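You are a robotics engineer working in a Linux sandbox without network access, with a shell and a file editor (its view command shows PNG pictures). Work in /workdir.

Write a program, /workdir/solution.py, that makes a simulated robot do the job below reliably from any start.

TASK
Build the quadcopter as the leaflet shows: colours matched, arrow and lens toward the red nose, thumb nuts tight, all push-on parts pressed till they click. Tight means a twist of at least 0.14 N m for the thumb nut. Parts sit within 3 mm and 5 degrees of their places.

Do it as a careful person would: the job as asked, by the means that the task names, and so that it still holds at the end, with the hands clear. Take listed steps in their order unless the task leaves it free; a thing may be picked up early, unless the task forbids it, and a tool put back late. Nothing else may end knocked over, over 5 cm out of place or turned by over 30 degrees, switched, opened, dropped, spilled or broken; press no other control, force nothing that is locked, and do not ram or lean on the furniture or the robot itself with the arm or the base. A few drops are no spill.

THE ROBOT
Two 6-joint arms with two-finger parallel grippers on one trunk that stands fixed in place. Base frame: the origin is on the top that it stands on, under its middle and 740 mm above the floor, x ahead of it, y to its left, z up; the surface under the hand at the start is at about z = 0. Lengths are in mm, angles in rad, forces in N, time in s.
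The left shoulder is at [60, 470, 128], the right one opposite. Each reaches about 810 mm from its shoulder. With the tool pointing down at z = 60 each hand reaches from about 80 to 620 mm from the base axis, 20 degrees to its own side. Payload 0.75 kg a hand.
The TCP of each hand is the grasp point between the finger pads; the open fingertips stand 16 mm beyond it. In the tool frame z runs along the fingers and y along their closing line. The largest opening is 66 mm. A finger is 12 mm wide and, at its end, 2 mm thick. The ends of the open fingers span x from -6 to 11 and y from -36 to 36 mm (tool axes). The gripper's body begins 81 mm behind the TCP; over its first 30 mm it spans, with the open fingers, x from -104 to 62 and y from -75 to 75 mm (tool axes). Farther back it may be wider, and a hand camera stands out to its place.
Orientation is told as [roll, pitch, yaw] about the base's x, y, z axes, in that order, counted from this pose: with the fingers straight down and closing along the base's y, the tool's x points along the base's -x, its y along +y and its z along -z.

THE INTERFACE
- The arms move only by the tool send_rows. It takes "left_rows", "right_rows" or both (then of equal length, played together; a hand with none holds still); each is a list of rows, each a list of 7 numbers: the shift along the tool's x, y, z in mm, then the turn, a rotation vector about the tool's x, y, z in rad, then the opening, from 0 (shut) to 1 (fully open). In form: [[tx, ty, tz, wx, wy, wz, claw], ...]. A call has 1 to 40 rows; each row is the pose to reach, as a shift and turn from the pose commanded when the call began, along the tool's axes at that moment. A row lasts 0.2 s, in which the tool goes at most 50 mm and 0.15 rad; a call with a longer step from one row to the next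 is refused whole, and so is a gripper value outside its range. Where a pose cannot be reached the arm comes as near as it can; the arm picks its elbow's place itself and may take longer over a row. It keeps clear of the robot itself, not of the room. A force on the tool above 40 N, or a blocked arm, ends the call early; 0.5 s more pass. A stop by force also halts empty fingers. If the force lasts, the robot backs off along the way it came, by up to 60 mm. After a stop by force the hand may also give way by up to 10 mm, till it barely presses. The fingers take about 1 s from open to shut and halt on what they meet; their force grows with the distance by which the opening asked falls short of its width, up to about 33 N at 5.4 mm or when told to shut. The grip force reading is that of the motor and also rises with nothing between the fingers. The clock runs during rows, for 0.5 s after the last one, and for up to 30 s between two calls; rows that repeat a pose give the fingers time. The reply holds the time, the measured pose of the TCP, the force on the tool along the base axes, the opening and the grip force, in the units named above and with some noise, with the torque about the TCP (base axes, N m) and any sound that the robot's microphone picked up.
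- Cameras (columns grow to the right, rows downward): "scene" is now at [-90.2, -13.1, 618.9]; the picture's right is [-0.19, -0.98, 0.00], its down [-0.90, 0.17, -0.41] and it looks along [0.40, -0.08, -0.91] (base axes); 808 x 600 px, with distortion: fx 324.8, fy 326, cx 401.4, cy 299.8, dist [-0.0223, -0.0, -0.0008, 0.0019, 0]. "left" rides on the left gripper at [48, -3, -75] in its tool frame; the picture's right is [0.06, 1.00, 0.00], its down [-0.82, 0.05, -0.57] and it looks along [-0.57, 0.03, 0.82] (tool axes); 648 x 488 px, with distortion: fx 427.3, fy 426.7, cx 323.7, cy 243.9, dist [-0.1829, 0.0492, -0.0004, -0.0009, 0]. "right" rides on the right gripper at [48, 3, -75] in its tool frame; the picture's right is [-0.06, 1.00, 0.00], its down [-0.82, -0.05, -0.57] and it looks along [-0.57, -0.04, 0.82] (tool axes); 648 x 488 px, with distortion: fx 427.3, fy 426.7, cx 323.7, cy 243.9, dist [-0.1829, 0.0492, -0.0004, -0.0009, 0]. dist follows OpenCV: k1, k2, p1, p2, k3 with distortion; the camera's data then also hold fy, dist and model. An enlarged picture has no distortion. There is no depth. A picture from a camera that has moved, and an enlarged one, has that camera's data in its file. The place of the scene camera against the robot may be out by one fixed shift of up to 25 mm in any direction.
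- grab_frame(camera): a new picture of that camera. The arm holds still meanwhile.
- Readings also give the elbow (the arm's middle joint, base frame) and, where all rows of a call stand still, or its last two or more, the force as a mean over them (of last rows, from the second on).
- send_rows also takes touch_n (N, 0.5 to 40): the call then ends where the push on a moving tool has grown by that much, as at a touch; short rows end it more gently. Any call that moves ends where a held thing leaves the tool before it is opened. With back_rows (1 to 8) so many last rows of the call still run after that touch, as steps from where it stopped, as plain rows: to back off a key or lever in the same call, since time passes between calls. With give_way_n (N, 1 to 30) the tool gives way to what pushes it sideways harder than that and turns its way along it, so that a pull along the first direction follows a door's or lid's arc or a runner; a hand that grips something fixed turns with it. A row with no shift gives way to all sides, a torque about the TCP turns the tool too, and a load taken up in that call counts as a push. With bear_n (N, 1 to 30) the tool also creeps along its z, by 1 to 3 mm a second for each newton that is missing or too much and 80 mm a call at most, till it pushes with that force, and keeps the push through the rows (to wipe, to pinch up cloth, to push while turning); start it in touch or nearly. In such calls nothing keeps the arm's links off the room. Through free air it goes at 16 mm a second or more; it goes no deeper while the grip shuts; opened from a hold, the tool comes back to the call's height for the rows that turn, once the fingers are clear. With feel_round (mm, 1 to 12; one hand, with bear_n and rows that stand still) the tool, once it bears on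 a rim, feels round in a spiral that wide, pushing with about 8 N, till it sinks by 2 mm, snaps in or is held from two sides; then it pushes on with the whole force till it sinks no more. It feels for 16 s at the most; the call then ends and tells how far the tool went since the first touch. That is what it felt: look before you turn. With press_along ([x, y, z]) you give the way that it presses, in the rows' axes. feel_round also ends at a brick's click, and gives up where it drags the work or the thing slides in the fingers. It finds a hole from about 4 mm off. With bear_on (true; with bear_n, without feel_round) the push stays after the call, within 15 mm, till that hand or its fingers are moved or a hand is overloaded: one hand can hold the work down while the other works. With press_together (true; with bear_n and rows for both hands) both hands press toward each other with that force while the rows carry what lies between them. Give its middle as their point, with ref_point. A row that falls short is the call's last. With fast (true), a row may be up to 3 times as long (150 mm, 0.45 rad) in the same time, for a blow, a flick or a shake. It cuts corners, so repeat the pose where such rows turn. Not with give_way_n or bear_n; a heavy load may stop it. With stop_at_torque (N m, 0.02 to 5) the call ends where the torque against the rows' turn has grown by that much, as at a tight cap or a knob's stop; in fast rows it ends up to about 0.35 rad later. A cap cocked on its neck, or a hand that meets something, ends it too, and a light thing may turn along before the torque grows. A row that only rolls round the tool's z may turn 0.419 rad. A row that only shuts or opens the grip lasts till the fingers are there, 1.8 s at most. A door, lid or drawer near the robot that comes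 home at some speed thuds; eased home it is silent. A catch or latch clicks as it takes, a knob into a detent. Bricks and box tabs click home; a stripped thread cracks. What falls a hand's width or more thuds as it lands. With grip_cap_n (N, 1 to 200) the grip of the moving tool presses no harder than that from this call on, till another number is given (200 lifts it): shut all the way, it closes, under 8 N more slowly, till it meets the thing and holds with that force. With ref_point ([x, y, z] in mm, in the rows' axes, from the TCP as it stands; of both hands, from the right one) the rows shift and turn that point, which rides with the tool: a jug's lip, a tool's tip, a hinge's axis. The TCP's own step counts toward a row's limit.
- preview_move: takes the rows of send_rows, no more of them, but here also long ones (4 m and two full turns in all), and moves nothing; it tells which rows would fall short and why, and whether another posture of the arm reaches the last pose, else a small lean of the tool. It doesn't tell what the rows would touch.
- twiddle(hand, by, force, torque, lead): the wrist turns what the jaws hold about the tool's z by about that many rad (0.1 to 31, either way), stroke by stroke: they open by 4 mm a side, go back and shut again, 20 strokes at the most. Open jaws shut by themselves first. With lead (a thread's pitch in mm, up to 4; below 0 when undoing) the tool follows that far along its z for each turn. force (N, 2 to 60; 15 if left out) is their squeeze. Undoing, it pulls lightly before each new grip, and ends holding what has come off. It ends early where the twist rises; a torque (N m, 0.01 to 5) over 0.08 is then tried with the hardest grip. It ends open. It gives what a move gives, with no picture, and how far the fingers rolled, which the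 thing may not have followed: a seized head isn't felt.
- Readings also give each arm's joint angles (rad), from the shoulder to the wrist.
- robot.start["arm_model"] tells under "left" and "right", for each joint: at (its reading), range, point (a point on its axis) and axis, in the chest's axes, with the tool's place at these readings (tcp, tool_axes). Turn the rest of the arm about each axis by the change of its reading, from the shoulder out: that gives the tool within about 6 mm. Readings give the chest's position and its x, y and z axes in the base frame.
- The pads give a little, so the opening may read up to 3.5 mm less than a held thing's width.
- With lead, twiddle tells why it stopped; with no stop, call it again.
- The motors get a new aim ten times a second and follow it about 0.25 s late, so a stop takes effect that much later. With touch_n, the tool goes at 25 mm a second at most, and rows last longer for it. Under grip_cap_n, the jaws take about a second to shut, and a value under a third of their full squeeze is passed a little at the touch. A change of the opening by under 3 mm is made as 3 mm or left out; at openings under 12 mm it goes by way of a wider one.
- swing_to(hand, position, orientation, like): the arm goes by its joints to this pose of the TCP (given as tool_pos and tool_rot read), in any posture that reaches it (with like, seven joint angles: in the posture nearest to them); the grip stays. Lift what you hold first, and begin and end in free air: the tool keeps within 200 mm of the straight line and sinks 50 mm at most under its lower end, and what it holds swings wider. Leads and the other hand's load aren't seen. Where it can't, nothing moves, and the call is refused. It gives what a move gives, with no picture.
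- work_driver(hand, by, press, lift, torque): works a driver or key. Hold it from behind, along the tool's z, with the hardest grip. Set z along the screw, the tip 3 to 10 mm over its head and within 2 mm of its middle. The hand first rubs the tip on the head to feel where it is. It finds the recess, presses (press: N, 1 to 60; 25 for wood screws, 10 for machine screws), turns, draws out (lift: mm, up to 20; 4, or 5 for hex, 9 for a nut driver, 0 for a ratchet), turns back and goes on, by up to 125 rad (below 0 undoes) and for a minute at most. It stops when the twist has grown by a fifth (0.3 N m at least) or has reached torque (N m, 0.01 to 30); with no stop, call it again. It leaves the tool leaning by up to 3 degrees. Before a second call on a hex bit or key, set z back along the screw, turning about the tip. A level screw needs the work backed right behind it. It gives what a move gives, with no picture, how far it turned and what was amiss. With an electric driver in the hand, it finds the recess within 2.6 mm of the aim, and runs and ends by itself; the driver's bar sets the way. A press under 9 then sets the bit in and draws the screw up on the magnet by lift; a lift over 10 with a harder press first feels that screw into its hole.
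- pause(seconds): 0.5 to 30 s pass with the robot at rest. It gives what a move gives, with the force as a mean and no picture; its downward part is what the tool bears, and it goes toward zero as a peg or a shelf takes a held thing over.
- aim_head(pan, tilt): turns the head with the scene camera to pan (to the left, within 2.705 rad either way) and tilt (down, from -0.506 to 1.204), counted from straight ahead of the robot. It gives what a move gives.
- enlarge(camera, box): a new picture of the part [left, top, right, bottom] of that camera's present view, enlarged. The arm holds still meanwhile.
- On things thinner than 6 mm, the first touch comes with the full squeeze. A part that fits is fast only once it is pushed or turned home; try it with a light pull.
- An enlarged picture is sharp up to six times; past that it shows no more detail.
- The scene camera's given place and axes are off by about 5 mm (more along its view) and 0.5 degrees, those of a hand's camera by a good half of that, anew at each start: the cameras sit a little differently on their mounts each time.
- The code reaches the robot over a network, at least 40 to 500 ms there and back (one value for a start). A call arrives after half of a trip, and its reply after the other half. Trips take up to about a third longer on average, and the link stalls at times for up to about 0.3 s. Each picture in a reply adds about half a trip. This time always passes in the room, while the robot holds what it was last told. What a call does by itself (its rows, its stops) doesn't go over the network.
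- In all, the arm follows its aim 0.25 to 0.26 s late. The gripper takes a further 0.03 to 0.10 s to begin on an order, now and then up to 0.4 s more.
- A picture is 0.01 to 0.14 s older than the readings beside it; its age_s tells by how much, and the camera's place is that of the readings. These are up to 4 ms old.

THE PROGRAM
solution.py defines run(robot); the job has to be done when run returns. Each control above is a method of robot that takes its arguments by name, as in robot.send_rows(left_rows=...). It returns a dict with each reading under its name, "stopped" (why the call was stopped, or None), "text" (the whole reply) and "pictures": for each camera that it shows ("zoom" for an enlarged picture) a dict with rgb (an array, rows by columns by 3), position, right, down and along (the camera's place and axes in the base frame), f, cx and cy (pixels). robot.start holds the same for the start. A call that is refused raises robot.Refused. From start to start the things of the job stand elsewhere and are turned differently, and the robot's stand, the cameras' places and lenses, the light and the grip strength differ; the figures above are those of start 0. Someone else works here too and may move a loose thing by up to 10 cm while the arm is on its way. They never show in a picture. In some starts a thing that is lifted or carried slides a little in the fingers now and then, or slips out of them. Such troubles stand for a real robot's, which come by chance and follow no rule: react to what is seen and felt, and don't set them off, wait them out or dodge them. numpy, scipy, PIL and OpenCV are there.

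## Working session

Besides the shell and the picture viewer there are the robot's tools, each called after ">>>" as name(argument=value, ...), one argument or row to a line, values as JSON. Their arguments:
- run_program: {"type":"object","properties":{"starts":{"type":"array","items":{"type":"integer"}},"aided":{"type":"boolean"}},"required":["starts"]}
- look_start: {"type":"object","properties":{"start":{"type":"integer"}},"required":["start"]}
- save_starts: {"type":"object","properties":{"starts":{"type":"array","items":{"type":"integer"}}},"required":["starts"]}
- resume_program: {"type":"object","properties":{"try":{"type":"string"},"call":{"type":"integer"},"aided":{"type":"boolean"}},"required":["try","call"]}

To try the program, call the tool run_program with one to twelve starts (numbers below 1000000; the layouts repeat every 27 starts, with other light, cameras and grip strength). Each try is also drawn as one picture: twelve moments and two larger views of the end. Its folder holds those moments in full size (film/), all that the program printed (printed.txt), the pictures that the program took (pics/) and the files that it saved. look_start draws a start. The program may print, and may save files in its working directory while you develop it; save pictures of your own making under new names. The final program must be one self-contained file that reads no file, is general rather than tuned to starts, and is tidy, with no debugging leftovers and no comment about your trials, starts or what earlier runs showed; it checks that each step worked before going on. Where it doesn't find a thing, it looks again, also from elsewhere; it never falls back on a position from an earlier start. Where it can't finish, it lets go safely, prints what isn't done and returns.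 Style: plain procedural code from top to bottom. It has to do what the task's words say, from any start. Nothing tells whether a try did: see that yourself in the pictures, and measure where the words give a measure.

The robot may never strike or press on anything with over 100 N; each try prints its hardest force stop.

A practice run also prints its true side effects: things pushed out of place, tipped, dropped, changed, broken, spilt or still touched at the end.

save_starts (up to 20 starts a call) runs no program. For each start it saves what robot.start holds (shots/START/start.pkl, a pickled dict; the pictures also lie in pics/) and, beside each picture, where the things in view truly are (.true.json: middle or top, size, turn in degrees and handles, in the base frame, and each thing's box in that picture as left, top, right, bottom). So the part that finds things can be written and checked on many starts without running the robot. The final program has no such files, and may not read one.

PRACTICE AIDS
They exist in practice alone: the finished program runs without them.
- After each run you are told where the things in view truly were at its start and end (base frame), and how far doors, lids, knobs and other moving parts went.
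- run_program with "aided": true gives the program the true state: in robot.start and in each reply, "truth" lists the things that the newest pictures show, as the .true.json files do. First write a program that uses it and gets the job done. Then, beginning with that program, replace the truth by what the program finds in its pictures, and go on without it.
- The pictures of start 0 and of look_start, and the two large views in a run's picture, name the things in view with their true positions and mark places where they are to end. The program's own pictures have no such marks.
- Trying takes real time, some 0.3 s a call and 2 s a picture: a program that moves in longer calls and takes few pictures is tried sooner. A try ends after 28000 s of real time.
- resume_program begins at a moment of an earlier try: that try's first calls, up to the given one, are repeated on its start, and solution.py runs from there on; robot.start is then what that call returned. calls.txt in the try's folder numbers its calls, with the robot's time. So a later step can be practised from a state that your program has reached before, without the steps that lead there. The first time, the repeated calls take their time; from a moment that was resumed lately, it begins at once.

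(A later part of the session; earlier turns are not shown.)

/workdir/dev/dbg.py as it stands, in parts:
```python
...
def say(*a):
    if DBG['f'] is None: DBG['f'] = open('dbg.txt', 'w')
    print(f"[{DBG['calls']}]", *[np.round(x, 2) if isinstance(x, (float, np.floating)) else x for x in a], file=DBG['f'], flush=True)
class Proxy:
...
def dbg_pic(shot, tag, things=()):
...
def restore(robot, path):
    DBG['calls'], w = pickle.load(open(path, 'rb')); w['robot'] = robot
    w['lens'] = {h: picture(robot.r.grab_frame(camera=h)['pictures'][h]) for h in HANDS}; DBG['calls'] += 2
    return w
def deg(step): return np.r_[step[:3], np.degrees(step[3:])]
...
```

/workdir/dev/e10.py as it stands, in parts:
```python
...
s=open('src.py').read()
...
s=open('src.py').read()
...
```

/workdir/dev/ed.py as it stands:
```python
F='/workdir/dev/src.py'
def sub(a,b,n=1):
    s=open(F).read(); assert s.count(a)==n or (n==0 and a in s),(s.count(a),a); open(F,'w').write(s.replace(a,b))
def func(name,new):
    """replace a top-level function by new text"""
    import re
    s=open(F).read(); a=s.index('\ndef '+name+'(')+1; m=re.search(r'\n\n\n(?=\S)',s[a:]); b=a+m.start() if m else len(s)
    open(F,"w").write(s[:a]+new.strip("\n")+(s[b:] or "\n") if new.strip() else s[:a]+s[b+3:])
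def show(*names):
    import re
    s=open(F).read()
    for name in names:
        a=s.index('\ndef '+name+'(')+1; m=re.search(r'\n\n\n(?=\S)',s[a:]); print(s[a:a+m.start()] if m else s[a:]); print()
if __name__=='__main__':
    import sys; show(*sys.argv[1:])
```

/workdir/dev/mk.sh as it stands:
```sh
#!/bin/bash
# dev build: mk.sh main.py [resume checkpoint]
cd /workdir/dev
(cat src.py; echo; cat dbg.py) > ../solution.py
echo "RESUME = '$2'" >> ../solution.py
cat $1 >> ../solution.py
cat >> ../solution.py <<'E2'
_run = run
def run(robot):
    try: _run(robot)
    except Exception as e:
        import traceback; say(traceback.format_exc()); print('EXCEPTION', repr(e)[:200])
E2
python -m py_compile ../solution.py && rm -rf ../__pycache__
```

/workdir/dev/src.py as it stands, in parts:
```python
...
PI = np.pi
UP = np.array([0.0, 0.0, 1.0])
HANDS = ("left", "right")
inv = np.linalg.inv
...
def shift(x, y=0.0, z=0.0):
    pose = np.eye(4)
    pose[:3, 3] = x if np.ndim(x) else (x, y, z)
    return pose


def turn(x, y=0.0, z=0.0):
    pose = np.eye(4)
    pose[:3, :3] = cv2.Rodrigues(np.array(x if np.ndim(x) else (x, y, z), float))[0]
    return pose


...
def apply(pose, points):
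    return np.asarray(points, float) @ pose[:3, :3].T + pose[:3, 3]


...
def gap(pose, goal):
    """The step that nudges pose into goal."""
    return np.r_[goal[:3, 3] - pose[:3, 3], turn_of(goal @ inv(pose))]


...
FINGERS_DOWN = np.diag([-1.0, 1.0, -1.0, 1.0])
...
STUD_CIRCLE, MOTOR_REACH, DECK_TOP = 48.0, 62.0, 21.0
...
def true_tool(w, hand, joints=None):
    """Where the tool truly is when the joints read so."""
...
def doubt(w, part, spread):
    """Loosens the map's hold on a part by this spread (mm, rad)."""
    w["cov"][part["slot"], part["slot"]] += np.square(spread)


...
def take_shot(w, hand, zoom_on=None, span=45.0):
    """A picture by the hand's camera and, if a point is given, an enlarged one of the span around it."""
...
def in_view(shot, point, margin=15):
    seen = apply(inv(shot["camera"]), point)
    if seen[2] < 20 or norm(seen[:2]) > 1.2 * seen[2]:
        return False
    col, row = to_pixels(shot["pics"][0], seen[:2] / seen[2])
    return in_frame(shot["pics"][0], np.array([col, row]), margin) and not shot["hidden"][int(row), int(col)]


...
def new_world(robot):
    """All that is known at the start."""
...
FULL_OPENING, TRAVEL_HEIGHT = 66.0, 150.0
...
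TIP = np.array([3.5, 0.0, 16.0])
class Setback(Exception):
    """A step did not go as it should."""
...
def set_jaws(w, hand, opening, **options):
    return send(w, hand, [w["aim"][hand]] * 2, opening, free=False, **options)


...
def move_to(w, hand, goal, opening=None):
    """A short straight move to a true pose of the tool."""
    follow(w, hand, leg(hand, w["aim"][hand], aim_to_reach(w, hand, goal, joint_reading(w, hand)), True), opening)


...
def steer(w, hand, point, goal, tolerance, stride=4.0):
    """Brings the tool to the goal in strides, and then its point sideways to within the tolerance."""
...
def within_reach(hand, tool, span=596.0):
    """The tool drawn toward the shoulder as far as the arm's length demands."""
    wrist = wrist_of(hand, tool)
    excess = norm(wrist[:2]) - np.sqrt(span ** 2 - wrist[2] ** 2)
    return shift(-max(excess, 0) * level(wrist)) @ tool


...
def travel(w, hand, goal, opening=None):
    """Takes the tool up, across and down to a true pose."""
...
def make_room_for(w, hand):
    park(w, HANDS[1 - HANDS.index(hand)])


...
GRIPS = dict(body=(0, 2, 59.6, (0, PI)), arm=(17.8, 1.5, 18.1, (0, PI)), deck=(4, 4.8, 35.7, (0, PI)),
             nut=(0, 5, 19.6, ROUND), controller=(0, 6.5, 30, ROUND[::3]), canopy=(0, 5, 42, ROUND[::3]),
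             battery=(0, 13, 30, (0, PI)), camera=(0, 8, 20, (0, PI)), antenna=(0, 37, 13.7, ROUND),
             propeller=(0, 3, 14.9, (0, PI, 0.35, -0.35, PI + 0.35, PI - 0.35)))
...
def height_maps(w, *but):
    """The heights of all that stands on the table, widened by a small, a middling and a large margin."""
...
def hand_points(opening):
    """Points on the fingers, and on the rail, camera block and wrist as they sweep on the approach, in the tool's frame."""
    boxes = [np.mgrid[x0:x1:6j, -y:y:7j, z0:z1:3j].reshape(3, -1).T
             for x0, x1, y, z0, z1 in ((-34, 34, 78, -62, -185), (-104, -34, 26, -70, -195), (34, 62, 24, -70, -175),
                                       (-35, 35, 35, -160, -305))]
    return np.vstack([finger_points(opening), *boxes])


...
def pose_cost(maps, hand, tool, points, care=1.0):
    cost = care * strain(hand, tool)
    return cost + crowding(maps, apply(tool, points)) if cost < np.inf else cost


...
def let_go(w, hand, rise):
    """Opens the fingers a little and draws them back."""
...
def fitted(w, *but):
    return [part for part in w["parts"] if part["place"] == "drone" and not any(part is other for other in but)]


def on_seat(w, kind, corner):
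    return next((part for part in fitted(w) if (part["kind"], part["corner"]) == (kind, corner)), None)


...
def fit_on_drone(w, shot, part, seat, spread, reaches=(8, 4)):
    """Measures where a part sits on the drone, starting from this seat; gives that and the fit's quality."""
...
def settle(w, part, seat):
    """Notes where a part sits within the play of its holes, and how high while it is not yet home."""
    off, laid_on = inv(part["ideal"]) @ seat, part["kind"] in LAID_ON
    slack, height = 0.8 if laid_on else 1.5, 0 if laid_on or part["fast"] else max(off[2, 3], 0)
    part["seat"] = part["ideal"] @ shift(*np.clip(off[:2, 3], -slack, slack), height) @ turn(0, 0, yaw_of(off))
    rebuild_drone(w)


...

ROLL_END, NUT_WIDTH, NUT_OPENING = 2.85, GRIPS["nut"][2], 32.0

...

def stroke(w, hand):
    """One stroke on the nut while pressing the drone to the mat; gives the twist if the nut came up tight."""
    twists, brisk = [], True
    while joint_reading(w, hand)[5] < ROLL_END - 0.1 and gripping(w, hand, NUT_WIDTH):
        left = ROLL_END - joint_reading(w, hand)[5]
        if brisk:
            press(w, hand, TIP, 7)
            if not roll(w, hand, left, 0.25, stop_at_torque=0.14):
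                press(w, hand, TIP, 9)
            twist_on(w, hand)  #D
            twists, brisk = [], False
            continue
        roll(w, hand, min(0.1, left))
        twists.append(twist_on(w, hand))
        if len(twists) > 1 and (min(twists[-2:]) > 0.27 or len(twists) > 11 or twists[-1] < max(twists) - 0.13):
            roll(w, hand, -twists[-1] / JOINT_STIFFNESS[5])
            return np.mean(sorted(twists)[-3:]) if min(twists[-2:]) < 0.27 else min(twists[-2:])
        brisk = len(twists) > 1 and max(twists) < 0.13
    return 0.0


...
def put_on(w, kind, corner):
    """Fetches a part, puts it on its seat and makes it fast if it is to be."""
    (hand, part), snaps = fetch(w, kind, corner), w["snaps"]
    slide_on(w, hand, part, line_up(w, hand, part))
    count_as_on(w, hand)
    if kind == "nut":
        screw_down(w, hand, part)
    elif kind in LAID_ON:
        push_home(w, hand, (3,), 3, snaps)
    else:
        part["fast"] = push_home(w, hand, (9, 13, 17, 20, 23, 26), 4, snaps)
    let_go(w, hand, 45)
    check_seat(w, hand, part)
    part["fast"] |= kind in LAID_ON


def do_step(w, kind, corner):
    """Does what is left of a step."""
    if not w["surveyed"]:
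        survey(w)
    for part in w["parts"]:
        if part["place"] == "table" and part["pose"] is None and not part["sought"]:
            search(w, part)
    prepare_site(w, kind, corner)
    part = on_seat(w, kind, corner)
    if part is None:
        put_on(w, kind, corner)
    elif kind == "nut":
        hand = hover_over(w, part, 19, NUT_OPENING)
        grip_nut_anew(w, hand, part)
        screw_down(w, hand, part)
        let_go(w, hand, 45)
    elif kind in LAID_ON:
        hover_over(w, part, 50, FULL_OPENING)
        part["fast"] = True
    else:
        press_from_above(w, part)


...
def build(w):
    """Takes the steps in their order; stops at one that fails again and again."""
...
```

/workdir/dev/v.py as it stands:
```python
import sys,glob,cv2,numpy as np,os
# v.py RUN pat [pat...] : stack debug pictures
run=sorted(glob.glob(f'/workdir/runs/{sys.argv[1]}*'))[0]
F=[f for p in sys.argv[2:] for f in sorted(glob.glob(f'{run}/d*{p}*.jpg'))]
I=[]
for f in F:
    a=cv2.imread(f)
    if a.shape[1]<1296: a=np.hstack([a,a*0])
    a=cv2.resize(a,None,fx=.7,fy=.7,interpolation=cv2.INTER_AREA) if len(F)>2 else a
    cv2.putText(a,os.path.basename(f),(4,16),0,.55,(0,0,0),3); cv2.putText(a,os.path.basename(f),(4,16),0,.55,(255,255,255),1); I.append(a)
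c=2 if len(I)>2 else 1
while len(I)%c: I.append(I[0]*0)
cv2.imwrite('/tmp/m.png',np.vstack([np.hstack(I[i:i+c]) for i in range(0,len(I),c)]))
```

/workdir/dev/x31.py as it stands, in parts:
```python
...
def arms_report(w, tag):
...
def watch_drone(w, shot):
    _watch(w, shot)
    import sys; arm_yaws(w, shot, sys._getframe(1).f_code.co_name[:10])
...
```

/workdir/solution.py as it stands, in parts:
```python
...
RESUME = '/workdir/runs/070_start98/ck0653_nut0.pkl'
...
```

```bash
cd /workdir/dev; sed -n 1765,1772p src.py; python ed.py fitted base_of target_of sight_seat vantage sight_closely line_up take_shot observe seats hand_points finger_points pose_cost strain fetch; grep -n "def arm_solids\|def model\|MOTOR_REACH" src.py | head -20
```

```text
             camera=(4.5, 3.2), antenna=(8.4, 5.5), propeller=(8, 4.5))
LAID_ON = ("arm", "deck")
# how far aside a part has strayed from its seat; how low an unturned nut comes only if it has missed its stud
STRAYED, BESIDE_THE_STUD = 5.5, 1.8
BESIDE = [(0, 0), (0, 0), (1, 1), (-1, -1), (1, -1), (-1, 1)]


def fitted(w, *but):
def fitted(w, *but):
    return [part for part in w["parts"] if part["place"] == "drone" and not any(part is other for other in but)]

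def base_of(w, part):
    """The part that carries this one's seat, if that is not the body."""
    if part["kind"] == "propeller":
        return on_seat(w, "arm", part["corner"])
    return on_seat(w, "deck", None) if part["kind"] in TRAYS else None

def target_of(w, part, base_seat=None):
    """Where the part has to go, given how the part that carries it sits."""
    base = base_of(w, part)
    if base is None:
        return w["body"]["pose"] @ part["ideal"]
    return w["body"]["pose"] @ (base["seat"] if base_seat is None else base_seat) @ inv(base["ideal"]) @ part["ideal"]

def sight_seat(w, hand, part, close=True):
    """Looks at the held part and its seat in one picture; gives the seat's pose."""
    between = (target_of(w, part)[:3, 3] + apply(true_tool(w, hand) @ part["grip"], part["middle"])) / 2
    shot = take_shot(w, hand, between if close else None, part["radius"] + 22)
    fit_grip(w, shot, part, 0.15 * close)
    before = inv(shot["camera"]) @ target_of(w, part)  #D
    watch_drone(w, shot)
    base, seat = base_of(w, part), None
    if base is not None:
        seat, quality = fit_on_drone(w, shot, base, base["seat"], [0.6, 0.6, 0.3, 0.004, 0.004, 0.02], (6, 3))
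        say('base', quality, deg(gap(base["seat"], seat)))  #D
        seat = seat if quality > 0.25 else base["seat"]
        settle(w, base, seat)
    say('seat moved', deg(gap(shot["camera"] @ before, target_of(w, part, seat))))  #D
    dbg_pic(shot, 'seat', [(w["body"]["solids"], w["body"]["pose"]), (part["solids"], shot["tool"] @ part["grip"])])  #D
    target = target_of(w, part, seat)
    tool = target @ inv(part["grip"])
    if norm(wrist_of(hand, tool)) > 599 or -tool[2, 2] < np.cos(0.12 if part["kind"] == "nut" else 0.6):
        raise Setback(f"the {name_of(part)} cannot reach its seat as it is held")
    return target

def vantage(w, hand, part, target):
    """A pose above and near the seat from which the camera sees enough of the drone past the held part."""
    body, pic, tool, choices = w["body"], w["lens"][hand], target @ inv(part["grip"]), []
    rise, maps = max(top_of(body) + 18 - target[2, 3], 30), height_maps(w)
    for x, y in np.mgrid[-70:71:35, -70:71:35].reshape(2, -1).T:
        pose = within_reach(hand, shift(x * level(tool[:3, 0]) + y * level(tool[:3, 1]) + rise * UP) @ tool, 585)
        view = inv(pose @ w["mount"][hand])
        hiding = [(fingers(GRIPS[part["kind"]][2]), view @ pose), (part["solids"], view @ pose @ part["grip"])]
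        rim = outline(pic, body["solids"], view @ body["pose"], hiding, 12)
        inside = in_frame(pic, to_pixels(pic, rim["rays"]), 40)
        slopes = edge_slopes(view, body["pose"], rim["points"][inside], rim["normals"][inside], pic["f"])[2]
        cov = inv(slopes.T @ slopes + np.diag(1 / np.square([5, 5, 5, 0.02, 0.02, 0.1])))
        across = lever(target[:3, 3] - body["pose"][:3, 3])[:2]
        error = np.sqrt(np.trace(across @ cov @ across.T) + cov[5, 5] * min(part["radius"], 50) ** 2)
        choices.append((error + 0.002 * np.hypot(x, y) + 0.3 * min(pose_cost(maps, hand, pose, hand_points(40)), 20), pose))
    return min(choices, key=lambda choice: choice[0])[1]

def sight_closely(w, hand, part, target, height):
    """Looks at the seat from this height over it; the deck, which hides the drone, goes a little aside for that."""
    tool = target @ inv(part["grip"])
    if part["kind"] == "deck":
        move_to(w, hand, shift(0, 0, 24) @ tool)
        move_to(w, hand, shift(30 * level(tool[:3, 0]) + 24 * UP) @ tool)
    elif height:
        move_to(w, hand, shift(0, 0, height) @ tool)
    return sight_seat(w, hand, part)

def line_up(w, hand, part):
    """Brings the held part to just over its seat; gives the seat's pose."""
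    mouth = ENTRY[part["kind"]][0]
    over = vantage(w, hand, part, target_of(w, part))
    travel(w, hand, over)
    target = sight_seat(w, hand, part, close=False)
    tool = target @ inv(part["grip"])
    move_to(w, hand, within_reach(hand, shift(0, 0, over[2, 3] - tool[2, 3]) @ tool))
    target = sight_closely(w, hand, part, target, mouth + 11)
    steer(w, hand, part["grip"][:3, 3], shift(0, 0, mouth + 2.5) @ target @ inv(part["grip"]), 0.7, 3)
    say('at mouth', deg(gap(shift(0, 0, mouth + 2.5) @ target, true_tool(w, hand) @ part["grip"])))  #D
    return target

def take_shot(w, hand, zoom_on=None, span=45.0):
    """A picture by the hand's camera and, if a point is given, an enlarged one of the span around it."""
    joints = joint_reading(w, hand)
    fade, remainder = fading(w, hand, joints), TERMS[hand][20:]
    w["error"][remainder] *= fade
    w["cov"][remainder] *= fade
    w["cov"][:, remainder] *= fade
    w["cov"][remainder, remainder] += (1.02 - fade ** 2) * ERROR_SPREAD[20:] ** 2
    w["looked"][hand] = joints
    tool = true_tool(w, hand)
    pic = picture(w["robot"].grab_frame(camera=hand)["pictures"][hand])
    jaws = fingers(w["reply"][hand + "_opening"])
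    shot = dict(hand=hand, joints=joints, tool=tool, camera=tool @ w["mount"][hand], pics=[pic], jaws=jaws)
    back, held = inv(w["mount"][hand]), w["held"][hand]
    shot["hidden"] = hidden_pixels(pic, [(jaws, back)] + ([(held["solids"], back @ held["grip"])] if held else []))
    if zoom_on is not None:
        seen = apply(inv(shot["camera"]), zoom_on)
        size = np.array(pic["rgb"].shape[1::-1])
        half = size * min(0.5, span * pic["f"] / seen[2] / size[1])
        middle = np.clip(to_pixels(pic, seen[:2] / seen[2]), half, size - half)
        box = [int(edge) for edge in (*(middle - half), *(middle + half))]
        shot["pics"].append(dict(picture(w["robot"].enlarge(camera=hand, box=box)["pictures"]["zoom"]), gain=pic["gain"]))
    return shot

def observe(w, shot, part, reach=0.0, least=None):
    """Checks that a part lies where the map has it, give or take reach mm, and improves the map by it."""
    pose = part["pose"]
    if reach:
        score, pose = scan(shot, part, [pose], reach)[0]
        if score < 0.25:
            return False
    spread = np.hypot(3 * np.sqrt(np.diag(surprise(w, shot, part, pose)[2])), [2 + reach / 3] * 3 + [0.02] * 3)
    pose, quality, information = refine(w, shot, part, pose, spread)
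    say('  observe', name_of(part), quality, deg(gap(part["pose"], pose)))  #D
    return quality > (least or (0.22 if part is w["body"] else 0.35)) and learn(w, shot, part, pose, information)

def seats(kind, corner):
    """The poses in the body's frame that a part of this kind may end in."""
    if kind in TRAYS:
        seat = shift(TRAYS[kind], 0, DECK_TOP)
    elif kind == "deck":
        seat = shift(0, 0, DECK_TOP - 4)
    else:
        x, z = dict(arm=(0, 8), nut=(0, DECK_TOP), propeller=(MOTOR_REACH, 36.2))[kind]
        seat = CORNERS[corner] @ shift(STUD_CIRCLE + x, 0, z)
    yaws = dict(nut=ROUND, antenna=ROUND, propeller=ROUND, canopy=ROUND[::3], battery=(0, PI)).get(kind, (0,))
    return [seat @ turn(0, 0, yaw) for yaw in yaws]

def hand_points(opening):
    """Points on the fingers, and on the rail, camera block and wrist as they sweep on the approach, in the tool's frame."""
    boxes = [np.mgrid[x0:x1:6j, -y:y:7j, z0:z1:3j].reshape(3, -1).T
             for x0, x1, y, z0, z1 in ((-34, 34, 78, -62, -185), (-104, -34, 26, -70, -195), (34, 62, 24, -70, -175),
                                       (-35, 35, 35, -160, -305))]
    return np.vstack([finger_points(opening), *boxes])

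def finger_points(opening):
    """Points on the fingers, in the tool's frame."""
    grid = np.mgrid[0:1:4j, 0:1:2j, 0:1:12j].reshape(3, -1).T
    low, high = np.array([(-1, 0, 16), (9.5, 2, 16)]), np.array([(-28, 0, -60), (24, 50, -60)])
    across = np.c_[grid[:, :2], np.zeros(len(grid))]
    tip, root = (ends[0] + across * (ends[1] - ends[0]) for ends in (low, high))
    finger = tip + (root - tip) * grid[:, 2:] ** 1.5 + (0, opening / 2, 0)
    return np.vstack([finger, finger * (1, -1, 1)])

def pose_cost(maps, hand, tool, points, care=1.0):
    cost = care * strain(hand, tool)
    return cost + crowding(maps, apply(tool, points)) if cost < np.inf else cost

def strain(hand, tool):
    """What a pose costs the arm: nothing in the middle of its range, infinitely much beyond it."""
    wrist, joints = wrist_of(hand, tool), joints_for(hand, tool)
    room, reach = np.minimum(joints - JOINT_LOW, JOINT_HIGH - joints), norm(wrist[:2])
    to_pole = POLE - SHOULDER[hand][:2]
    past_pole = norm(to_pole - wrist[:2] * np.clip(to_pole @ wrist[:2] / reach ** 2, 0, 1))
    if norm(wrist) > 594 or room.min() < 0.12 or joints[4] < 0.3 or abs(joints[3]) > 2 or reach < 178 or past_pole < 90:
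        return np.inf
    off_base = (norm(apply(tool, FLANKS)[:, :2] - SHOULDER[hand][:2], axis=1) - OFF_BASE).min()
    excess = np.array([(norm(wrist) - 520) / 50, (norm(wrist) - 555) / 14, (230 - reach) / 30, (130 - past_pole) / 20,
                       (10 - off_base) / 5])
    return (np.maximum(excess, 0) ** 2).sum() + max(0.4 - room.min(), 0) * 4

def fetch(w, kind, corner):
    """Takes a part for this step so that it can go straight to its seat; gives the hand and the part."""
    for _ in range(4):
        loose = [part for part in w["parts"] if part["place"] == "table" and suits(part, kind, corner)]
        if all(part["pose"] is None for part in loose):
            search(w, loose[0])
        goals, options = [w["body"]["pose"] @ seat for seat in seats(kind, corner)], []
        for part in [part for part in loose if part["pose"] is not None]:
            maps = height_maps(w, part)
            plans = direct_plans(maps, part, part["pose"], goals)
            options.append((plans[0] if plans else (np.inf,), part, maps))
        plan, part, maps = min(options, key=lambda option: option[0][0] - 20 * on_site(w["body"]["pose"], option[1]))
        if plan[0] > least_cost(maps, part, goals) + 4 or plan[0] == np.inf:
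            detours = relay_plans(w, maps, part, goals)
            if plan[0] == np.inf or detours and detours[0][0] + 3 < plan[0]:
                carry(w, part, detours)
                continue
        _, hand, hold, goal = plan
        say('===== fetch', name_of(part), corner, round(plan[0], 1), hand, 'lean', np.degrees(np.arccos(-hold[2, 2])), middle_of(part))  #D
        part.update(corner=corner, ideal=inv(w["body"]["pose"]) @ goal, fast=False, presses=0)
        pick(w, hand, part, hold)
        return hand, part
    raise Setback(f"no way is found to bring the {kind} to its seat")

362:STUD_CIRCLE, MOTOR_REACH, DECK_TOP = 48.0, 62.0, 21.0
396:    x = MOTOR_REACH
1160:ENDWISE = dict(arm=(MOTOR_REACH, 21, 25.9), propeller=(0, 16.5, 14.4), camera=(4.6, 14, 29.2), battery=(0, 13, 40))
1244:    return part["kind"] in ENDWISE and (abs(hold[0, 1]) > 0.8 or apply(hold, TIP)[0] > MOTOR_REACH - 15)
1291:        hold = shift(MOTOR_REACH, 0, 17) @ turn(0, 0, yaw) @ turn(0, lean, 0) @ FINGERS_DOWN @ shift(-TIP)
1342:        x, z = dict(arm=(0, 8), nut=(0, DECK_TOP), propeller=(MOTOR_REACH, 36.2))[kind]
1381:    motors = np.array([apply(site @ corner, (STUD_CIRCLE + MOTOR_REACH, 0, 0)) for corner in CORNERS])
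```

View /workdir/runs/070_start98/d0887_arms.jpg

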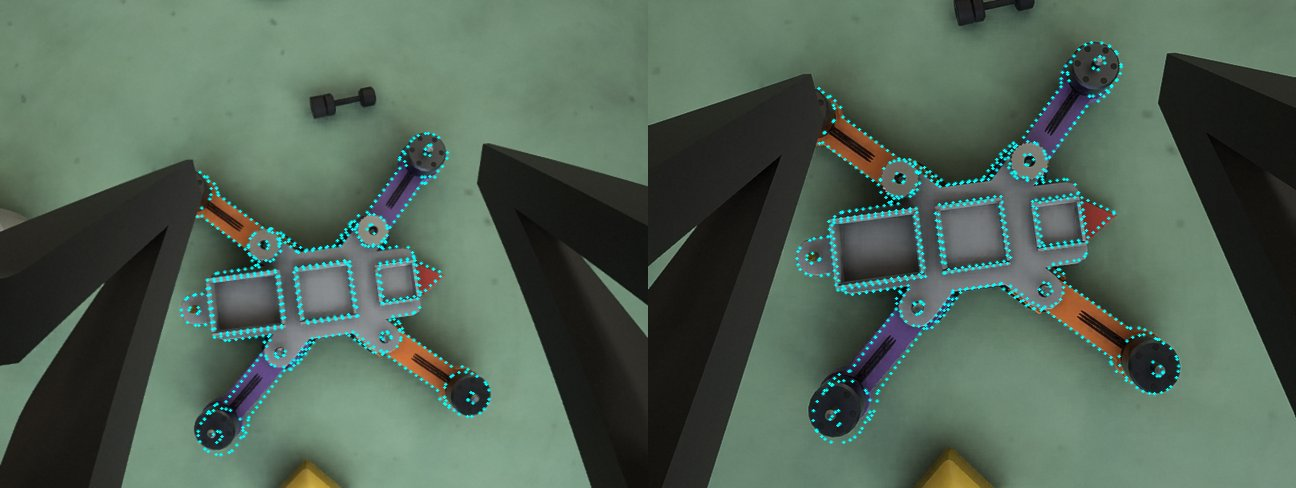

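```bash
cd /workdir/dev; python ed.py overlook look_at pick go_aloft look_out learn fading doubt; sed -n 388,404p src.py
```

```text
def overlook(w, hand, part, tool):
    """A pose drawn back from the tool's at a part, and aside where there is room, so that the camera sees all of it."""
    view = (tool @ w["mount"][hand])[:3, 2]
    too_flat = max(np.arccos(-view[2]) - 1.0, 0)
    steeper = tool @ shift(TIP) @ turn(0, too_flat, 0) @ shift(-TIP)
    back = attainable(hand, within_reach(hand, steeper @ shift(0, 0, -75)), tool, 0.1)
    aside = within_reach(hand, shift(min(0.6 * part["radius"], 50) * level(tool[:3, 0])) @ back, 590)
    return aside if pose_cost(height_maps(w), hand, aside, hand_points(FULL_OPENING)) < 4 else back

def look_at(w, hand, part):
    return take_shot(w, hand, middle_of(part), part["radius"] + 14)

def pick(w, hand, part, hold):
    """Takes a part and lifts it."""
    make_room_for(w, hand)
    part["failed"].append((hand, hold))
    if len(part["failed"]) > 2:
        expect_tipping(w, part)
    travel(w, hand, overlook(w, hand, part, part["pose"] @ hold), FULL_OPENING)
    shot = look_at(w, hand, part)
    dbg_pic(shot, 'look1', [(part["solids"], part["pose"])])  #D
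    confirm(w, shot, part)
    for other in lying(w, part):
        if norm(middle_of(other) - middle_of(part)) < 130 and in_view(shot, middle_of(other)):
            observe(w, shot, other, 0 if other is w["body"] else 10)
    plain = is_upright(part["pose"]) and not is_endwise(part, hold)
    clear = 8 + min(16 - apply(inv(hold), part["solids"][0]["points"])[:, 2].min(), 22) if plain else 25
    move_to(w, hand, part["pose"] @ hold @ shift(0, 0, -clear - 14), clear_opening(part, hold))
    move_to(w, hand, part["pose"] @ hold @ shift(0, 0, -clear))
    shot = look_at(w, hand, part)
    dbg_pic(shot, 'look2', [(part["solids"], part["pose"])])  #D
    if not is_upright(part["pose"]): dump(w, shot, 'tipped2')  #D
    if not observe(w, shot, part, least=0.35 if is_upright(part["pose"]) else 0.25):
        confirm(w, shot, part)
    steer(w, hand, TIP, part["pose"] @ hold, 0.9, 5)
    set_jaws(w, hand, 0)
    say('closed', w["reply"][hand + "_opening"], w["reply"][hand + "_grasp_force"], deg(gap(true_tool(w, hand), part["pose"] @ hold)))  #D
    if not gripping(w, hand, pinch_of(part, hold)[2]):
        set_jaws(w, hand, clear_opening(part, hold))
        if not is_upright(part["pose"]):
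            lose(part, middle_of(part))
        raise Setback(f"the fingers missed the {name_of(part)}")
    tool = true_tool(w, hand)
    part["across"] = np.round(hold[:3, 1]) if is_flatwise(hold) else level(hold[:3, 1])
    part["grip"] = squared(part, inv(tool) @ part["pose"])
    part.update(pose=None, place="hand")
    w["held"][hand] = part
    if at_its_seat(w, hand) and is_caught(w, hand):
        part["fast"] = part["kind"] not in (*LAID_ON, "nut")
        count_as_on(w, hand)
        raise Setback(f"the {name_of(part)} holds on to the drone")
    move_to(w, hand, within_reach(hand, shift(0, 0, 45) @ tool))
    shot = take_shot(w, hand, apply(true_tool(w, hand) @ part["grip"], part["middle"]), part["radius"] + 8)
    dbg_pic(shot, 'held', [(part["solids"], shot["tool"] @ part["grip"])])  #D
    fit_grip(w, shot, part, 0.15)

def go_aloft(w, hand, goal):
    make_room_for(w, hand)
    if tool_reading(w, hand)[2, 3] < 230:
        park(w, hand)
    follow(w, hand, leg(hand, w["aim"][hand], goal, False), FULL_OPENING)

def look_out(w, hand, goal):
    go_aloft(w, hand, goal)
    shot = take_shot(w, hand)
    if w["body"].get("built") and w["body"]["pose"] is None:
        find_drone(w, shot)
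    if not w["body"].get("built") or w["body"]["pose"] is not None:
        take_stock(w, shot)
    dbg_pic(shot, 'lookout', [(p["solids"], p["pose"]) for p in lying(w)])  #D
    return shot

def learn(w, shot, part, seen, information):
    """Folds a sighting into the map and the arm's error terms, unless it fits neither."""
    sight = apply(seen, part["middle"]) - shot["camera"][:3, 3]
    noise = np.diag(np.square([0.1] * 3 + [0.002 + 0.1 / part["radius"]] * 3))
    noise[:3, :3] += np.outer(sight, sight) * (0.002 + 0.1 / part["radius"]) ** 2
    miss, slopes, cov = surprise(w, shot, part, seen)
    weight = np.linalg.solve(np.eye(6) + information @ (noise + cov), information)
    if miss @ weight @ miss > 60:
        return False
    gain = w["cov"] @ slopes.T @ weight / max(1, miss @ weight @ miss / 15)
    step = gain @ miss
    w["cov"] = w["cov"] - gain @ slopes @ w["cov"]
    w["cov"] = (w["cov"] + w["cov"].T) / 2
    w["error"] += step[:len(w["error"])]
    for other in lying(w):
        other["pose"] = nudged(other["pose"], step[other["slot"]])
    shot["tool"] = true_tool(w, shot["hand"], shot["joints"])
    shot["camera"] = shot["tool"] @ w["mount"][shot["hand"]]
    return True

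def fading(w, hand, joints):
    return np.exp(-norm((joints - w["looked"][hand]) * (1, 1, 1, 1, 1, 0.3)) / 0.7)

def doubt(w, part, spread):
    """Loosens the map's hold on a part by this spread (mm, rad)."""
    w["cov"][part["slot"], part["slot"]] += np.square(spread)

        shape += [(apply(corner, points), name) for points, name in (
            (lobe(20, STUD_CIRCLE, 14, 3, 7.6), "black"),
            (block(33, 55, 9.4, 12.45, 8, 12, 0.6), colour), (block(33, 55, -12.45, -9.4, 8, 12, 0.6), colour),
            (lathe([(2.5, 8), (2.5, 27.8), (1.7, 28.8)], STUD_CIRCLE), "steel"))]
    return shape


def arm_shape(colour):
    x = MOTOR_REACH
    return [(block(-10, x, -9.05, 9.05, 0, 9.05, 0.5), colour), (drum(14.2, 0, 9.05, x, 0, 0.5), colour),
            (drum(4.7, -8, 0, x + 6, 0, 0.5), colour), (drum(11, 9.05, 13.1, x), "vague"),
            (drum(12.95, 13.1, 28.2, x, 0, 1.05), "black"), (lathe([(2.5, 28.2), (2.5, 34.5), (1.5, 36.2)], x), "steel"),
            (drum(3.08, 9.05, 9.07), "hole"), (block(20, x - 11, -2.6, 2.6, 9.05, 10.2), "vague")]


def deck_shape(_):
    shape = []
```

```bash
cd /workdir/dev; cp src.py old/src070.py; python - <<'E'
from ed import *
sub('''def stroke(w, hand):''', '''def swing_of(w, hand, arm):
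    """Looks how the arms are turned in their seats; gives how far aside this one's motor is."""
    body = w["body"]
    doubt(w, body, [1.5, 1.5, 0, 0, 0, 0.02])
    shot = take_shot(w, hand, apply(body["pose"] @ arm["ideal"], (0, 0, 10)), 85)
    for _ in range(2):
        watch_drone(w, shot)
        for other in fitted(w):
            if other["kind"] == "arm" and in_view(shot, apply(body["pose"] @ other["seat"], (MOTOR_REACH, 0, 20)), 30):
                seat, quality = fit_on_drone(w, shot, other, other["ideal"], [0.4, 0.4, 0.3, 0.004, 0.004, 0.06], (14, 8, 4))
                say('   arm', other["corner"], quality, apply(inv(other["ideal"]) @ seat, (MOTOR_REACH, 0, 0)))  #D
                if quality > 0.45:
                    settle(w, other, seat)
    dbg_pic(shot, 'swing', [(body["solids"], body["pose"])])  #D
    return abs(apply(inv(arm["ideal"]) @ arm["seat"], (MOTOR_REACH, 0, 0))[1])


def straighten(w, arm):
    """Pinches an arm's motor to bring the arm back to the middle of its play before its nut clamps it."""
    body, maps, points = w["body"], height_maps(w), hand_points(MOTOR_OPENING)
    ways = []
    for hand, ahead, aside in product(HANDS, (0, PI), (0, -0.3, 0.3, -0.6, 0.6)):
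        hold = arm["ideal"] @ shift(MOTOR_REACH, 0, 20) @ turn(0, 0, ahead + aside) @ FINGERS_DOWN @ shift(-TIP)
        camera = hold @ w["mount"][hand]
        lookout = shift(arm["ideal"][:3, 3] + 10 * UP - 210 * camera[:3, 2] - camera[:3, 3]) @ hold
        cost = pose_cost(maps, hand, body["pose"] @ hold, points) + 2 * abs(aside)
        ways.append((cost + pose_cost(maps, hand, within_reach(hand, body["pose"] @ lookout, 585), points), hand, hold, lookout))
    cost, hand, hold, lookout = min(ways, key=lambda way: way[0])
    say('===== straighten', arm["corner"], hand, cost)  #D
    if cost == np.inf:
        raise Setback("an arm's motor is out of reach")
    make_room_for(w, hand)
    travel(w, hand, within_reach(hand, body["pose"] @ lookout, 585), FULL_OPENING)
    for _ in range(3):
        if swing_of(w, hand, arm) < 1:
            return
        move_to(w, hand, shift(0, 0, 50) @ body["pose"] @ hold, MOTOR_OPENING)
        move_to(w, hand, shift(0, 0, 25) @ body["pose"] @ hold)
        shot = take_shot(w, hand, apply(body["pose"] @ arm["seat"], (MOTOR_REACH - 10, 0, 20)), 45)
        watch_drone(w, shot)
        dbg_pic(shot, 'motor', [(body["solids"], body["pose"])])  #D
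        steer(w, hand, TIP, body["pose"] @ hold, 0.5, 4)
        set_jaws(w, hand, 0)
        say('pinched', w["reply"][hand + "_opening"], deg(gap(true_tool(w, hand), body["pose"] @ hold)))  #D
        let_go(w, hand, 45)
        settle(w, arm, arm["ideal"])
        move_to(w, hand, within_reach(hand, body["pose"] @ lookout, 585), FULL_OPENING)


def stroke(w, hand):''')
sub('''ROLL_END, NUT_WIDTH, NUT_OPENING = 2.85, GRIPS["nut"][2], 32.0''', '''ROLL_END, NUT_WIDTH, NUT_OPENING, MOTOR_OPENING = 2.85, GRIPS["nut"][2], 32.0, 44.0''')
sub('''    if part is None:
        put_on(w, kind, corner)
    elif kind == "nut":''', '''    if kind == "nut":
        straighten(w, on_seat(w, "arm", corner))
    if part is None:
        put_on(w, kind, corner)
    elif kind == "nut":''')
E
cat > x33.py <<'E'
exec(open('/workdir/dev/x31.py').read().split('_watch = watch_drone')[0])
_watch = watch_drone
def run(robot):
    global STEPS
    robot = Proxy(robot)
    w = restore(robot, RESUME) if RESUME else new_world(robot)
    STEPS = [s for s in STEPS if s[0] in ('arm', 'deck', 'nut')]
    build(w)
    arms_report(w, 'end')
E
./mk.sh x33.py /workdir/runs/070_start98/ck0887_nut1.pkl
```

```text
(no output)
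```

>>> resume_program(
  try="070_start98",
  call=887,
)

```text
start 98: the program ran to its end; ended at 1946 s after 446 calls; force stops 0; side effects: none; picture: runs/072_start98/film.png
truly, at the start (base frame, mm): drone body middle [439.0, 195.0, 15.0], turned -105.0 degrees; motor arm middle [166.0, 174.0, 19.0], turned 116.0 degrees; motor arm middle [217.0, 384.0, 19.0], turned 113.0 degrees; motor arm middle [282.0, 244.0, 19.0], turned 107.0 degrees; motor arm middle [359.0, 335.0, 19.0], turned 87.0 degrees; top deck middle [480.0, 370.0, 7.0], turned 54.0 degrees; flight controller middle [308.0, 50.0, 7.0], turned -35.0 degrees; canopy middle [241.0, -155.0, 12.0], turned -42.0 degrees; battery pack middle [352.0, -322.0, 13.0], turned -118.0 degrees; drone camera middle [433.0, -464.0, 11.0], turned 156.0 degrees; antenna middle [266.0, 125.0, 8.0], turned 13.0 degrees; propeller middle [226.0, -262.0, 9.0], turned 62.0 degrees; propeller middle [151.0, -98.0, 9.0], turned 132.0 degrees; propeller middle [387.0, -95.0, 9.0], turned 178.0 degrees; propeller middle [353.0, -57.0, 9.0], turned 6.0 degrees; thumb nut middle [435.0, 28.0, 7.0], turned 11.0 degrees
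truly, at the end (base frame, mm): drone body middle [263.0, -19.0, 15.0], turned 106.0 degrees; motor arm middle [175.0, 14.0, 22.0], turned 153.0 degrees; motor arm middle [207.0, -93.0, 22.0], turned -121.0 degrees; motor arm middle [319.0, -61.0, 22.0], turned -26.0 degrees; motor arm middle [284.0, 48.0, 22.0], turned 64.0 degrees; top deck middle [229.0, -29.0, 24.0], turned 106.0 degrees; flight controller middle [212.0, 239.0, 7.0], turned 90.0 degrees; canopy middle [241.0, -155.0, 12.0], turned -42.0 degrees; battery pack middle [352.0, -322.0, 13.0], turned -118.0 degrees; drone camera middle [433.0, -464.0, 11.0], turned 156.0 degrees; antenna middle [266.0, 125.0, 8.0], turned 13.0 degrees; propeller middle [226.0, -262.0, 9.0], turned 62.0 degrees; propeller middle [389.0, -221.0, 9.0], turned 179.0 degrees; propeller middle [111.0, -219.0, 9.0], turned 89.0 degrees; thumb nut middle [223.0, -66.0, 27.0], turned -65.0 degrees; thumb nut middle [288.0, -47.0, 27.0], turned 137.0 degrees
```

```bash
cd /workdir/runs/072_start98; grep -n "straighten\|   arm \|pinched\|ARMS\|SETBACK\|CHECKPOINT" dbg.txt | cut -c1-160 | head -80; cd /workdir/dev; python v.py 072_start98 0887 0925
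```

```text
1:[889] CHECKPOINT arm0 cpu 1 real 207
2:[889] CHECKPOINT arm1 cpu 1 real 207
3:[889] CHECKPOINT arm2 cpu 1 real 207
4:[889] CHECKPOINT arm3 cpu 1 real 207
5:[889] CHECKPOINT deckNone cpu 1 real 207
6:[889] CHECKPOINT nut0 cpu 1 real 207
7:[889] CHECKPOINT nut1 cpu 1 real 207
8:[889] ===== straighten 2 right 0.7
10:[893]    arm 1 0.75 [61.69  0.7   0.53]
11:[893]    arm 0 0.68 [62.6   2.33  0.68]
12:[893]    arm 2 0.72 [61.05 -2.49  0.03]
14:[893]    arm 1 0.77 [61.51  1.12  0.28]
15:[893]    arm 0 0.7 [62.19  2.2  -0.01]
16:[893]    arm 2 0.72 [61.34 -2.5  -0.09]
18:[905] pinched 24.4 [ 0.39 -0.09  0.66  0.01  0.03  0.21]
20:[911]    arm 1 0.85 [61.29  2.03  0.26]
21:[911]    arm 0 0.57 [62.09  2.78 -0.07]
22:[911]    arm 2 0.7 [61.47 -1.51 -0.04]
24:[911]    arm 1 0.85 [61.34  2.02  0.28]
25:[911]    arm 0 0.56 [62.07  2.82 -0.08]
26:[911]    arm 2 0.7 [61.44 -1.55  0.02]
28:[924] pinched 24.4 [ 0.74  1.1   0.34  0.64 -0.14 -0.04]
30:[930]    arm 0 0.54 [62.06  3.38 -0.04]
31:[930]    arm 2 0.69 [61.84 -0.4  -0.02]
33:[930]    arm 0 0.56 [62.08  3.34 -0.03]
34:[930]    arm 2 0.69 [61.78 -0.69  0.01]
117:[1136] CHECKPOINT nut2 cpu 26 real 515
118:[1136] ===== straighten 3 right 0.7
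120:[1140]    arm 1 0.77 [62.    1.36 -0.42]
121:[1140]    arm 3 0.89 [62.63  2.83 -0.52]
123:[1140]    arm 1 0.76 [61.89  1.49 -0.59]
124:[1140]    arm 3 0.87 [62.54  2.98 -0.47]
126:[1155] pinched 24.4 [ 0.6  -0.74  0.06  0.22 -0.27 -0.23]
128:[1161]    arm 1 0.8 [61.86  0.71 -0.67]
129:[1161]    arm 3 0.85 [62.45  0.52 -0.47]
130:[1161]    arm 2 0.89 [61.17 -3.88 -0.4 ]
132:[1161]    arm 1 0.77 [61.97  0.53 -0.45]
133:[1161]    arm 3 0.86 [62.16  1.08 -0.32]
134:[1161]    arm 2 0.88 [60.9  -3.99 -0.39]
136:[1173] pinched 24.4 [-0.07 -0.15  0.36  0.17  0.24  0.19]
138:[1179]    arm 1 0.77 [61.96  0.42 -0.57]
139:[1179]    arm 3 0.86 [61.88  0.37 -0.19]
140:[1179]    arm 2 0.87 [60.99 -4.29 -0.21]
142:[1179]    arm 1 0.79 [61.91  0.43 -0.65]
143:[1179]    arm 3 0.86 [61.88  0.61 -0.13]
144:[1179]    arm 2 0.87 [60.91 -4.18 -0.26]
209:[1329] CHECKPOINT nut3 cpu 48 real 773
211:[1333] ARMS TOP end  0.9 (0.8)     -      -4.3 (0.7)  1.4 (0.9) body [244.3 -22.6] 17.61Traceback (most recent call last):
  File "/workdir/dev/v.py", line 13, in <module>
    cv2.imwrite('/tmp/m.png',np.vstack([np.hstack(I[i:i+c]) for i in range(0,len(I),c)]))
                             ~~~~~~~~~^^^^^^^^^^^^^^^^^^^^^^^^^^^^^^^^^^^^^^^^^^^^^^^^^^
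    return _nx.concatenate(arrs, 0, dtype=dtype, casting=casting)
           ~~~~~~~~~~~~~~~^^^^^^^^^^^^^^^^^^^^^^^^^^^^^^^^^^^^^^^
ValueError: need at least one array to concatenate
```

View /tmp/m.png

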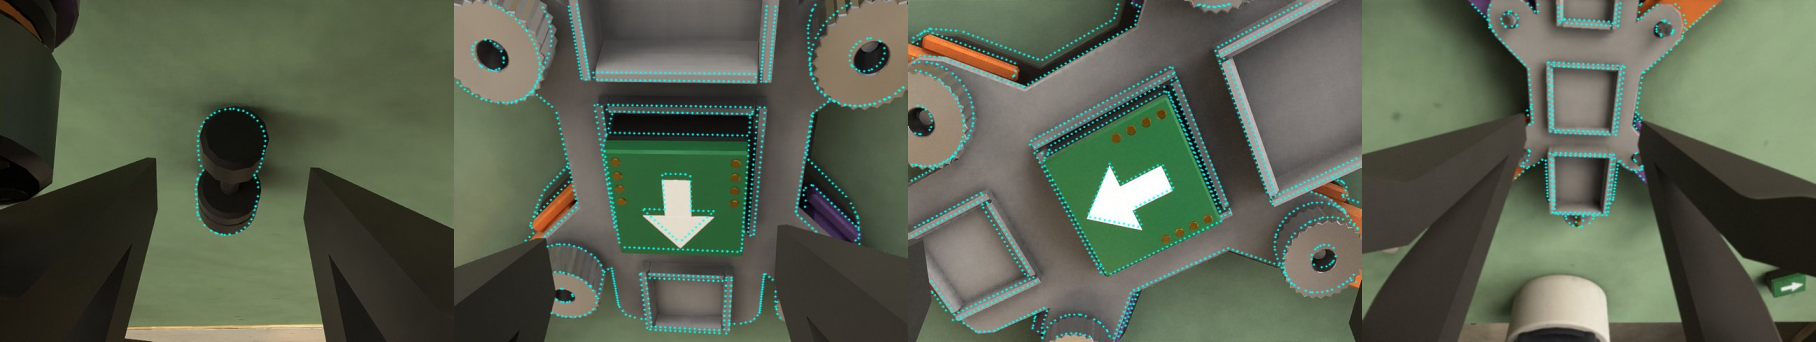

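```bash
cd /workdir/dev; python ed.py fit refine in_the_way; sed -n 376,392p src.py; sed -n 404,420p src.py; cat v.py
```

```text
def fit(pics, camera, solids, pose, spread, others=(), reaches=(14, 6, 3), axes=None, prior=None):
    """Moves pose till the solids' outlines lie on the pictures' edges.

    spread tells how far (mm, rad, along axes) the pose may be from prior. Returns the pose, the share of
    the outline that was found, the number of outline points and the information matrix of the pictures.
    """
    prior = pose if prior is None else prior
    basis = np.kron(np.eye(2), np.eye(3) if axes is None else axes[:3, :3])
    stiffness = basis @ np.diag(1 / np.square(spread)) @ basis.T
    view = inv(camera)
    others = [(group, view @ place) for group, place in others]
    for reach in reaches:
        columns = []
        for pic in pics:
            rim = outline(pic, solids, view @ pose, others, 7.0 if reach > 6 else 4.0)
            if len(rim["rays"]):
                columns.append((rim["points"], rim["rays"], rim["normals"], np.full(len(rim["rays"]), pic["f"]),
                                np.isin(rim["inner"], list(HUES)), *edge_candidates(pic, rim, reach)))
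        if sum(len(c[0]) for c in columns) < 8:
            return pose, 0.0, 0, np.zeros((6, 6))
        points, rays, normals, focal, coloured, places, merits = (np.concatenate(c) for c in zip(*columns))
        for width in np.geomspace(reach * 0.7, max(reach * 0.2, 0.8), 5):
            now, scale, slopes = edge_slopes(view, pose, points, normals, focal)
            misses = places - (((now - rays) * normals).sum(1) * focal)[:, None]
            weights = merits / (1 + misses ** 2 / (width ** 2 + (0.12 * scale[:, None]) ** 2)) ** 2
            best = weights.argmax(1)[:, None]
            miss, found = np.take_along_axis(misses, best, 1)[:, 0], np.take_along_axis(weights, best, 1)[:, 0]
            weight = found / (0.16 + (0.08 * scale) ** 2 + 0.1 * width ** 2) * min(1, 60 / len(points))
            information = slopes.T * weight @ slopes
            pose = nudged(pose, np.linalg.solve(information + stiffness,
                                                slopes.T * weight @ miss + stiffness @ gap(pose, prior)))
    return pose, float(np.average(np.minimum(found * 2, 1), weights=0.2 + coloured)), len(found), information

def refine(w, shot, part, pose, spread=(8, 8, 5, 0.04, 0.04, 0.12)):
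    """Fits a part's outline, starting from this pose; gives the pose, the fit's quality and its information."""
    others = in_the_way(w, shot, part, pose)
    courses = [(10, 5, 3)] + [(30, 20, 14, 8, 5, 3)] * (part is w["body"])
    found, quality, count, information = max((fit(shot["pics"][:1], shot["camera"], part["solids"], pose, spread, others, reaches)
                                              for reaches in courses), key=lambda result: result[1])
    if len(shot["pics"]) > 1:
        found, quality, count, information = fit(shot["pics"], shot["camera"], part["solids"], found, spread, others,
                                                 (6, 4), prior=pose)
    return found, quality * min(1, count / 20), information

def in_the_way(w, shot, part, pose):
    """The things that may hide the part at this pose or stand behind it, as (solids, pose) pairs."""
    things = [(shot["jaws"], shot["tool"])]
    held = w["held"][shot["hand"]]
    if held is not None and held is not part:
        things.append((held["solids"], shot["tool"] @ held["grip"]))
    return things + [(other["solids"], other["pose"]) for other in lying(w, part)
                     if norm(other["pose"][:2, 3] - pose[:2, 3]) < other["radius"] + part["radius"] + 40]

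    return slab([(x + side * corner * a, y - corner * b) for x, side in ((x0, 1), (x1, -1))
                 for a, b in ((0, 1), (0.3, 0.3), (1, 0))], z0, z1)


def fingers(opening, colour="finger"):
    return [solid([(x, side * (opening / 2 + y), z) for x, y, z in FINGER], colour) for side in (-1, 1)]


def body_shape(_):
    shape = [(slab([(29.8, 14), (14, 29.8), (-29.8, 14), (-14, 29.8)], 2.75, 8), "black"),
             (slab([(30.5, 12.8), (61.9, 12.8), (81.7, 0.01)], 3.5, 7.4), "red"), (drum(15, 0, 2.75), "vague")]
    for corner, colour in zip(CORNERS, CORNER_COLOURS):
        shape += [(apply(corner, points), name) for points, name in (
            (lobe(20, STUD_CIRCLE, 14, 3, 7.6), "black"),
            (block(33, 55, 9.4, 12.45, 8, 12, 0.6), colour), (block(33, 55, -12.45, -9.4, 8, 12, 0.6), colour),
            (lathe([(2.5, 8), (2.5, 27.8), (1.7, 28.8)], STUD_CIRCLE), "steel"))]
    return shape
    shape = []
    for z0, z1, colour in ((3.6, 3.85, "grey"), (0, 3.6, "side")):
        shape += [(rounded(-74, 60, 22, 6, z0, z1), colour), (block(-22, 22, -28, 28, z0, z1), colour),
                  (lobe(50, 85, 10, z0, z1) * (-1, 1, 1), colour)]
        shape += [(apply(corner, lobe(20, STUD_CIRCLE, 10, z0, z1)), colour) for corner in CORNERS]
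    shape += [(apply(corner, drum(3.12, 3.85, 4, STUD_CIRCLE)), "hole") for corner in CORNERS]
    for kind, length, width, top in (("controller", 17.9, 17.9, 8), ("camera", 12.9, 12.9, 8), ("battery", 22.9, 17.9, 14)):
        for k, (out, half) in enumerate([(length, width - 2.5), (width, length)] * 2):
            wall = shift(TRAYS[kind]) @ turn(0, 0, k * PI / 2)
            shape += [(apply(wall, block(out - 1.5, out, -half, half, 3.85, top - 0.05)), "side"),
                      (apply(wall, block(out - 1.5, out, -half, half, top - 0.05, top)), "top")]
    return shape + [(lathe([(2.5, 3.85), (2.5, 10.6), (1.3, 12.4)], TRAYS["antenna"]), "yellow")]


def nut_shape(_):
    return [(drum(7, 0.04, 2.98), "side"), (drum(9.75, 3, 13), "steel"), (drum(9.63, 13, 13.02), "top"),
            (drum(2.9, 13.02, 13.04), "hole"), (drum(9.63, 2.98, 3), "top"), (drum(6.8, 0.02, 0.04), "boss"),
import sys,glob,cv2,numpy as np,os
# v.py RUN pat [pat...] : stack debug pictures
run=sorted(glob.glob(f'/workdir/runs/{sys.argv[1]}*'))[0]
F=[f for p in sys.argv[2:] for f in sorted(glob.glob(f'{run}/d*{p}*.jpg'))]
I=[]
for f in F:
    a=cv2.imread(f)
    if a.shape[1]<1296: a=np.hstack([a,a*0])
    a=cv2.resize(a,None,fx=.7,fy=.7,interpolation=cv2.INTER_AREA) if len(F)>2 else a
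    cv2.putText(a,os.path.basename(f),(4,16),0,.55,(0,0,0),3); cv2.putText(a,os.path.basename(f),(4,16),0,.55,(255,255,255),1); I.append(a)
c=2 if len(I)>2 else 1
while len(I)%c: I.append(I[0]*0)
cv2.imwrite('/tmp/m.png',np.vstack([np.hstack(I[i:i+c]) for i in range(0,len(I),c)]))
```

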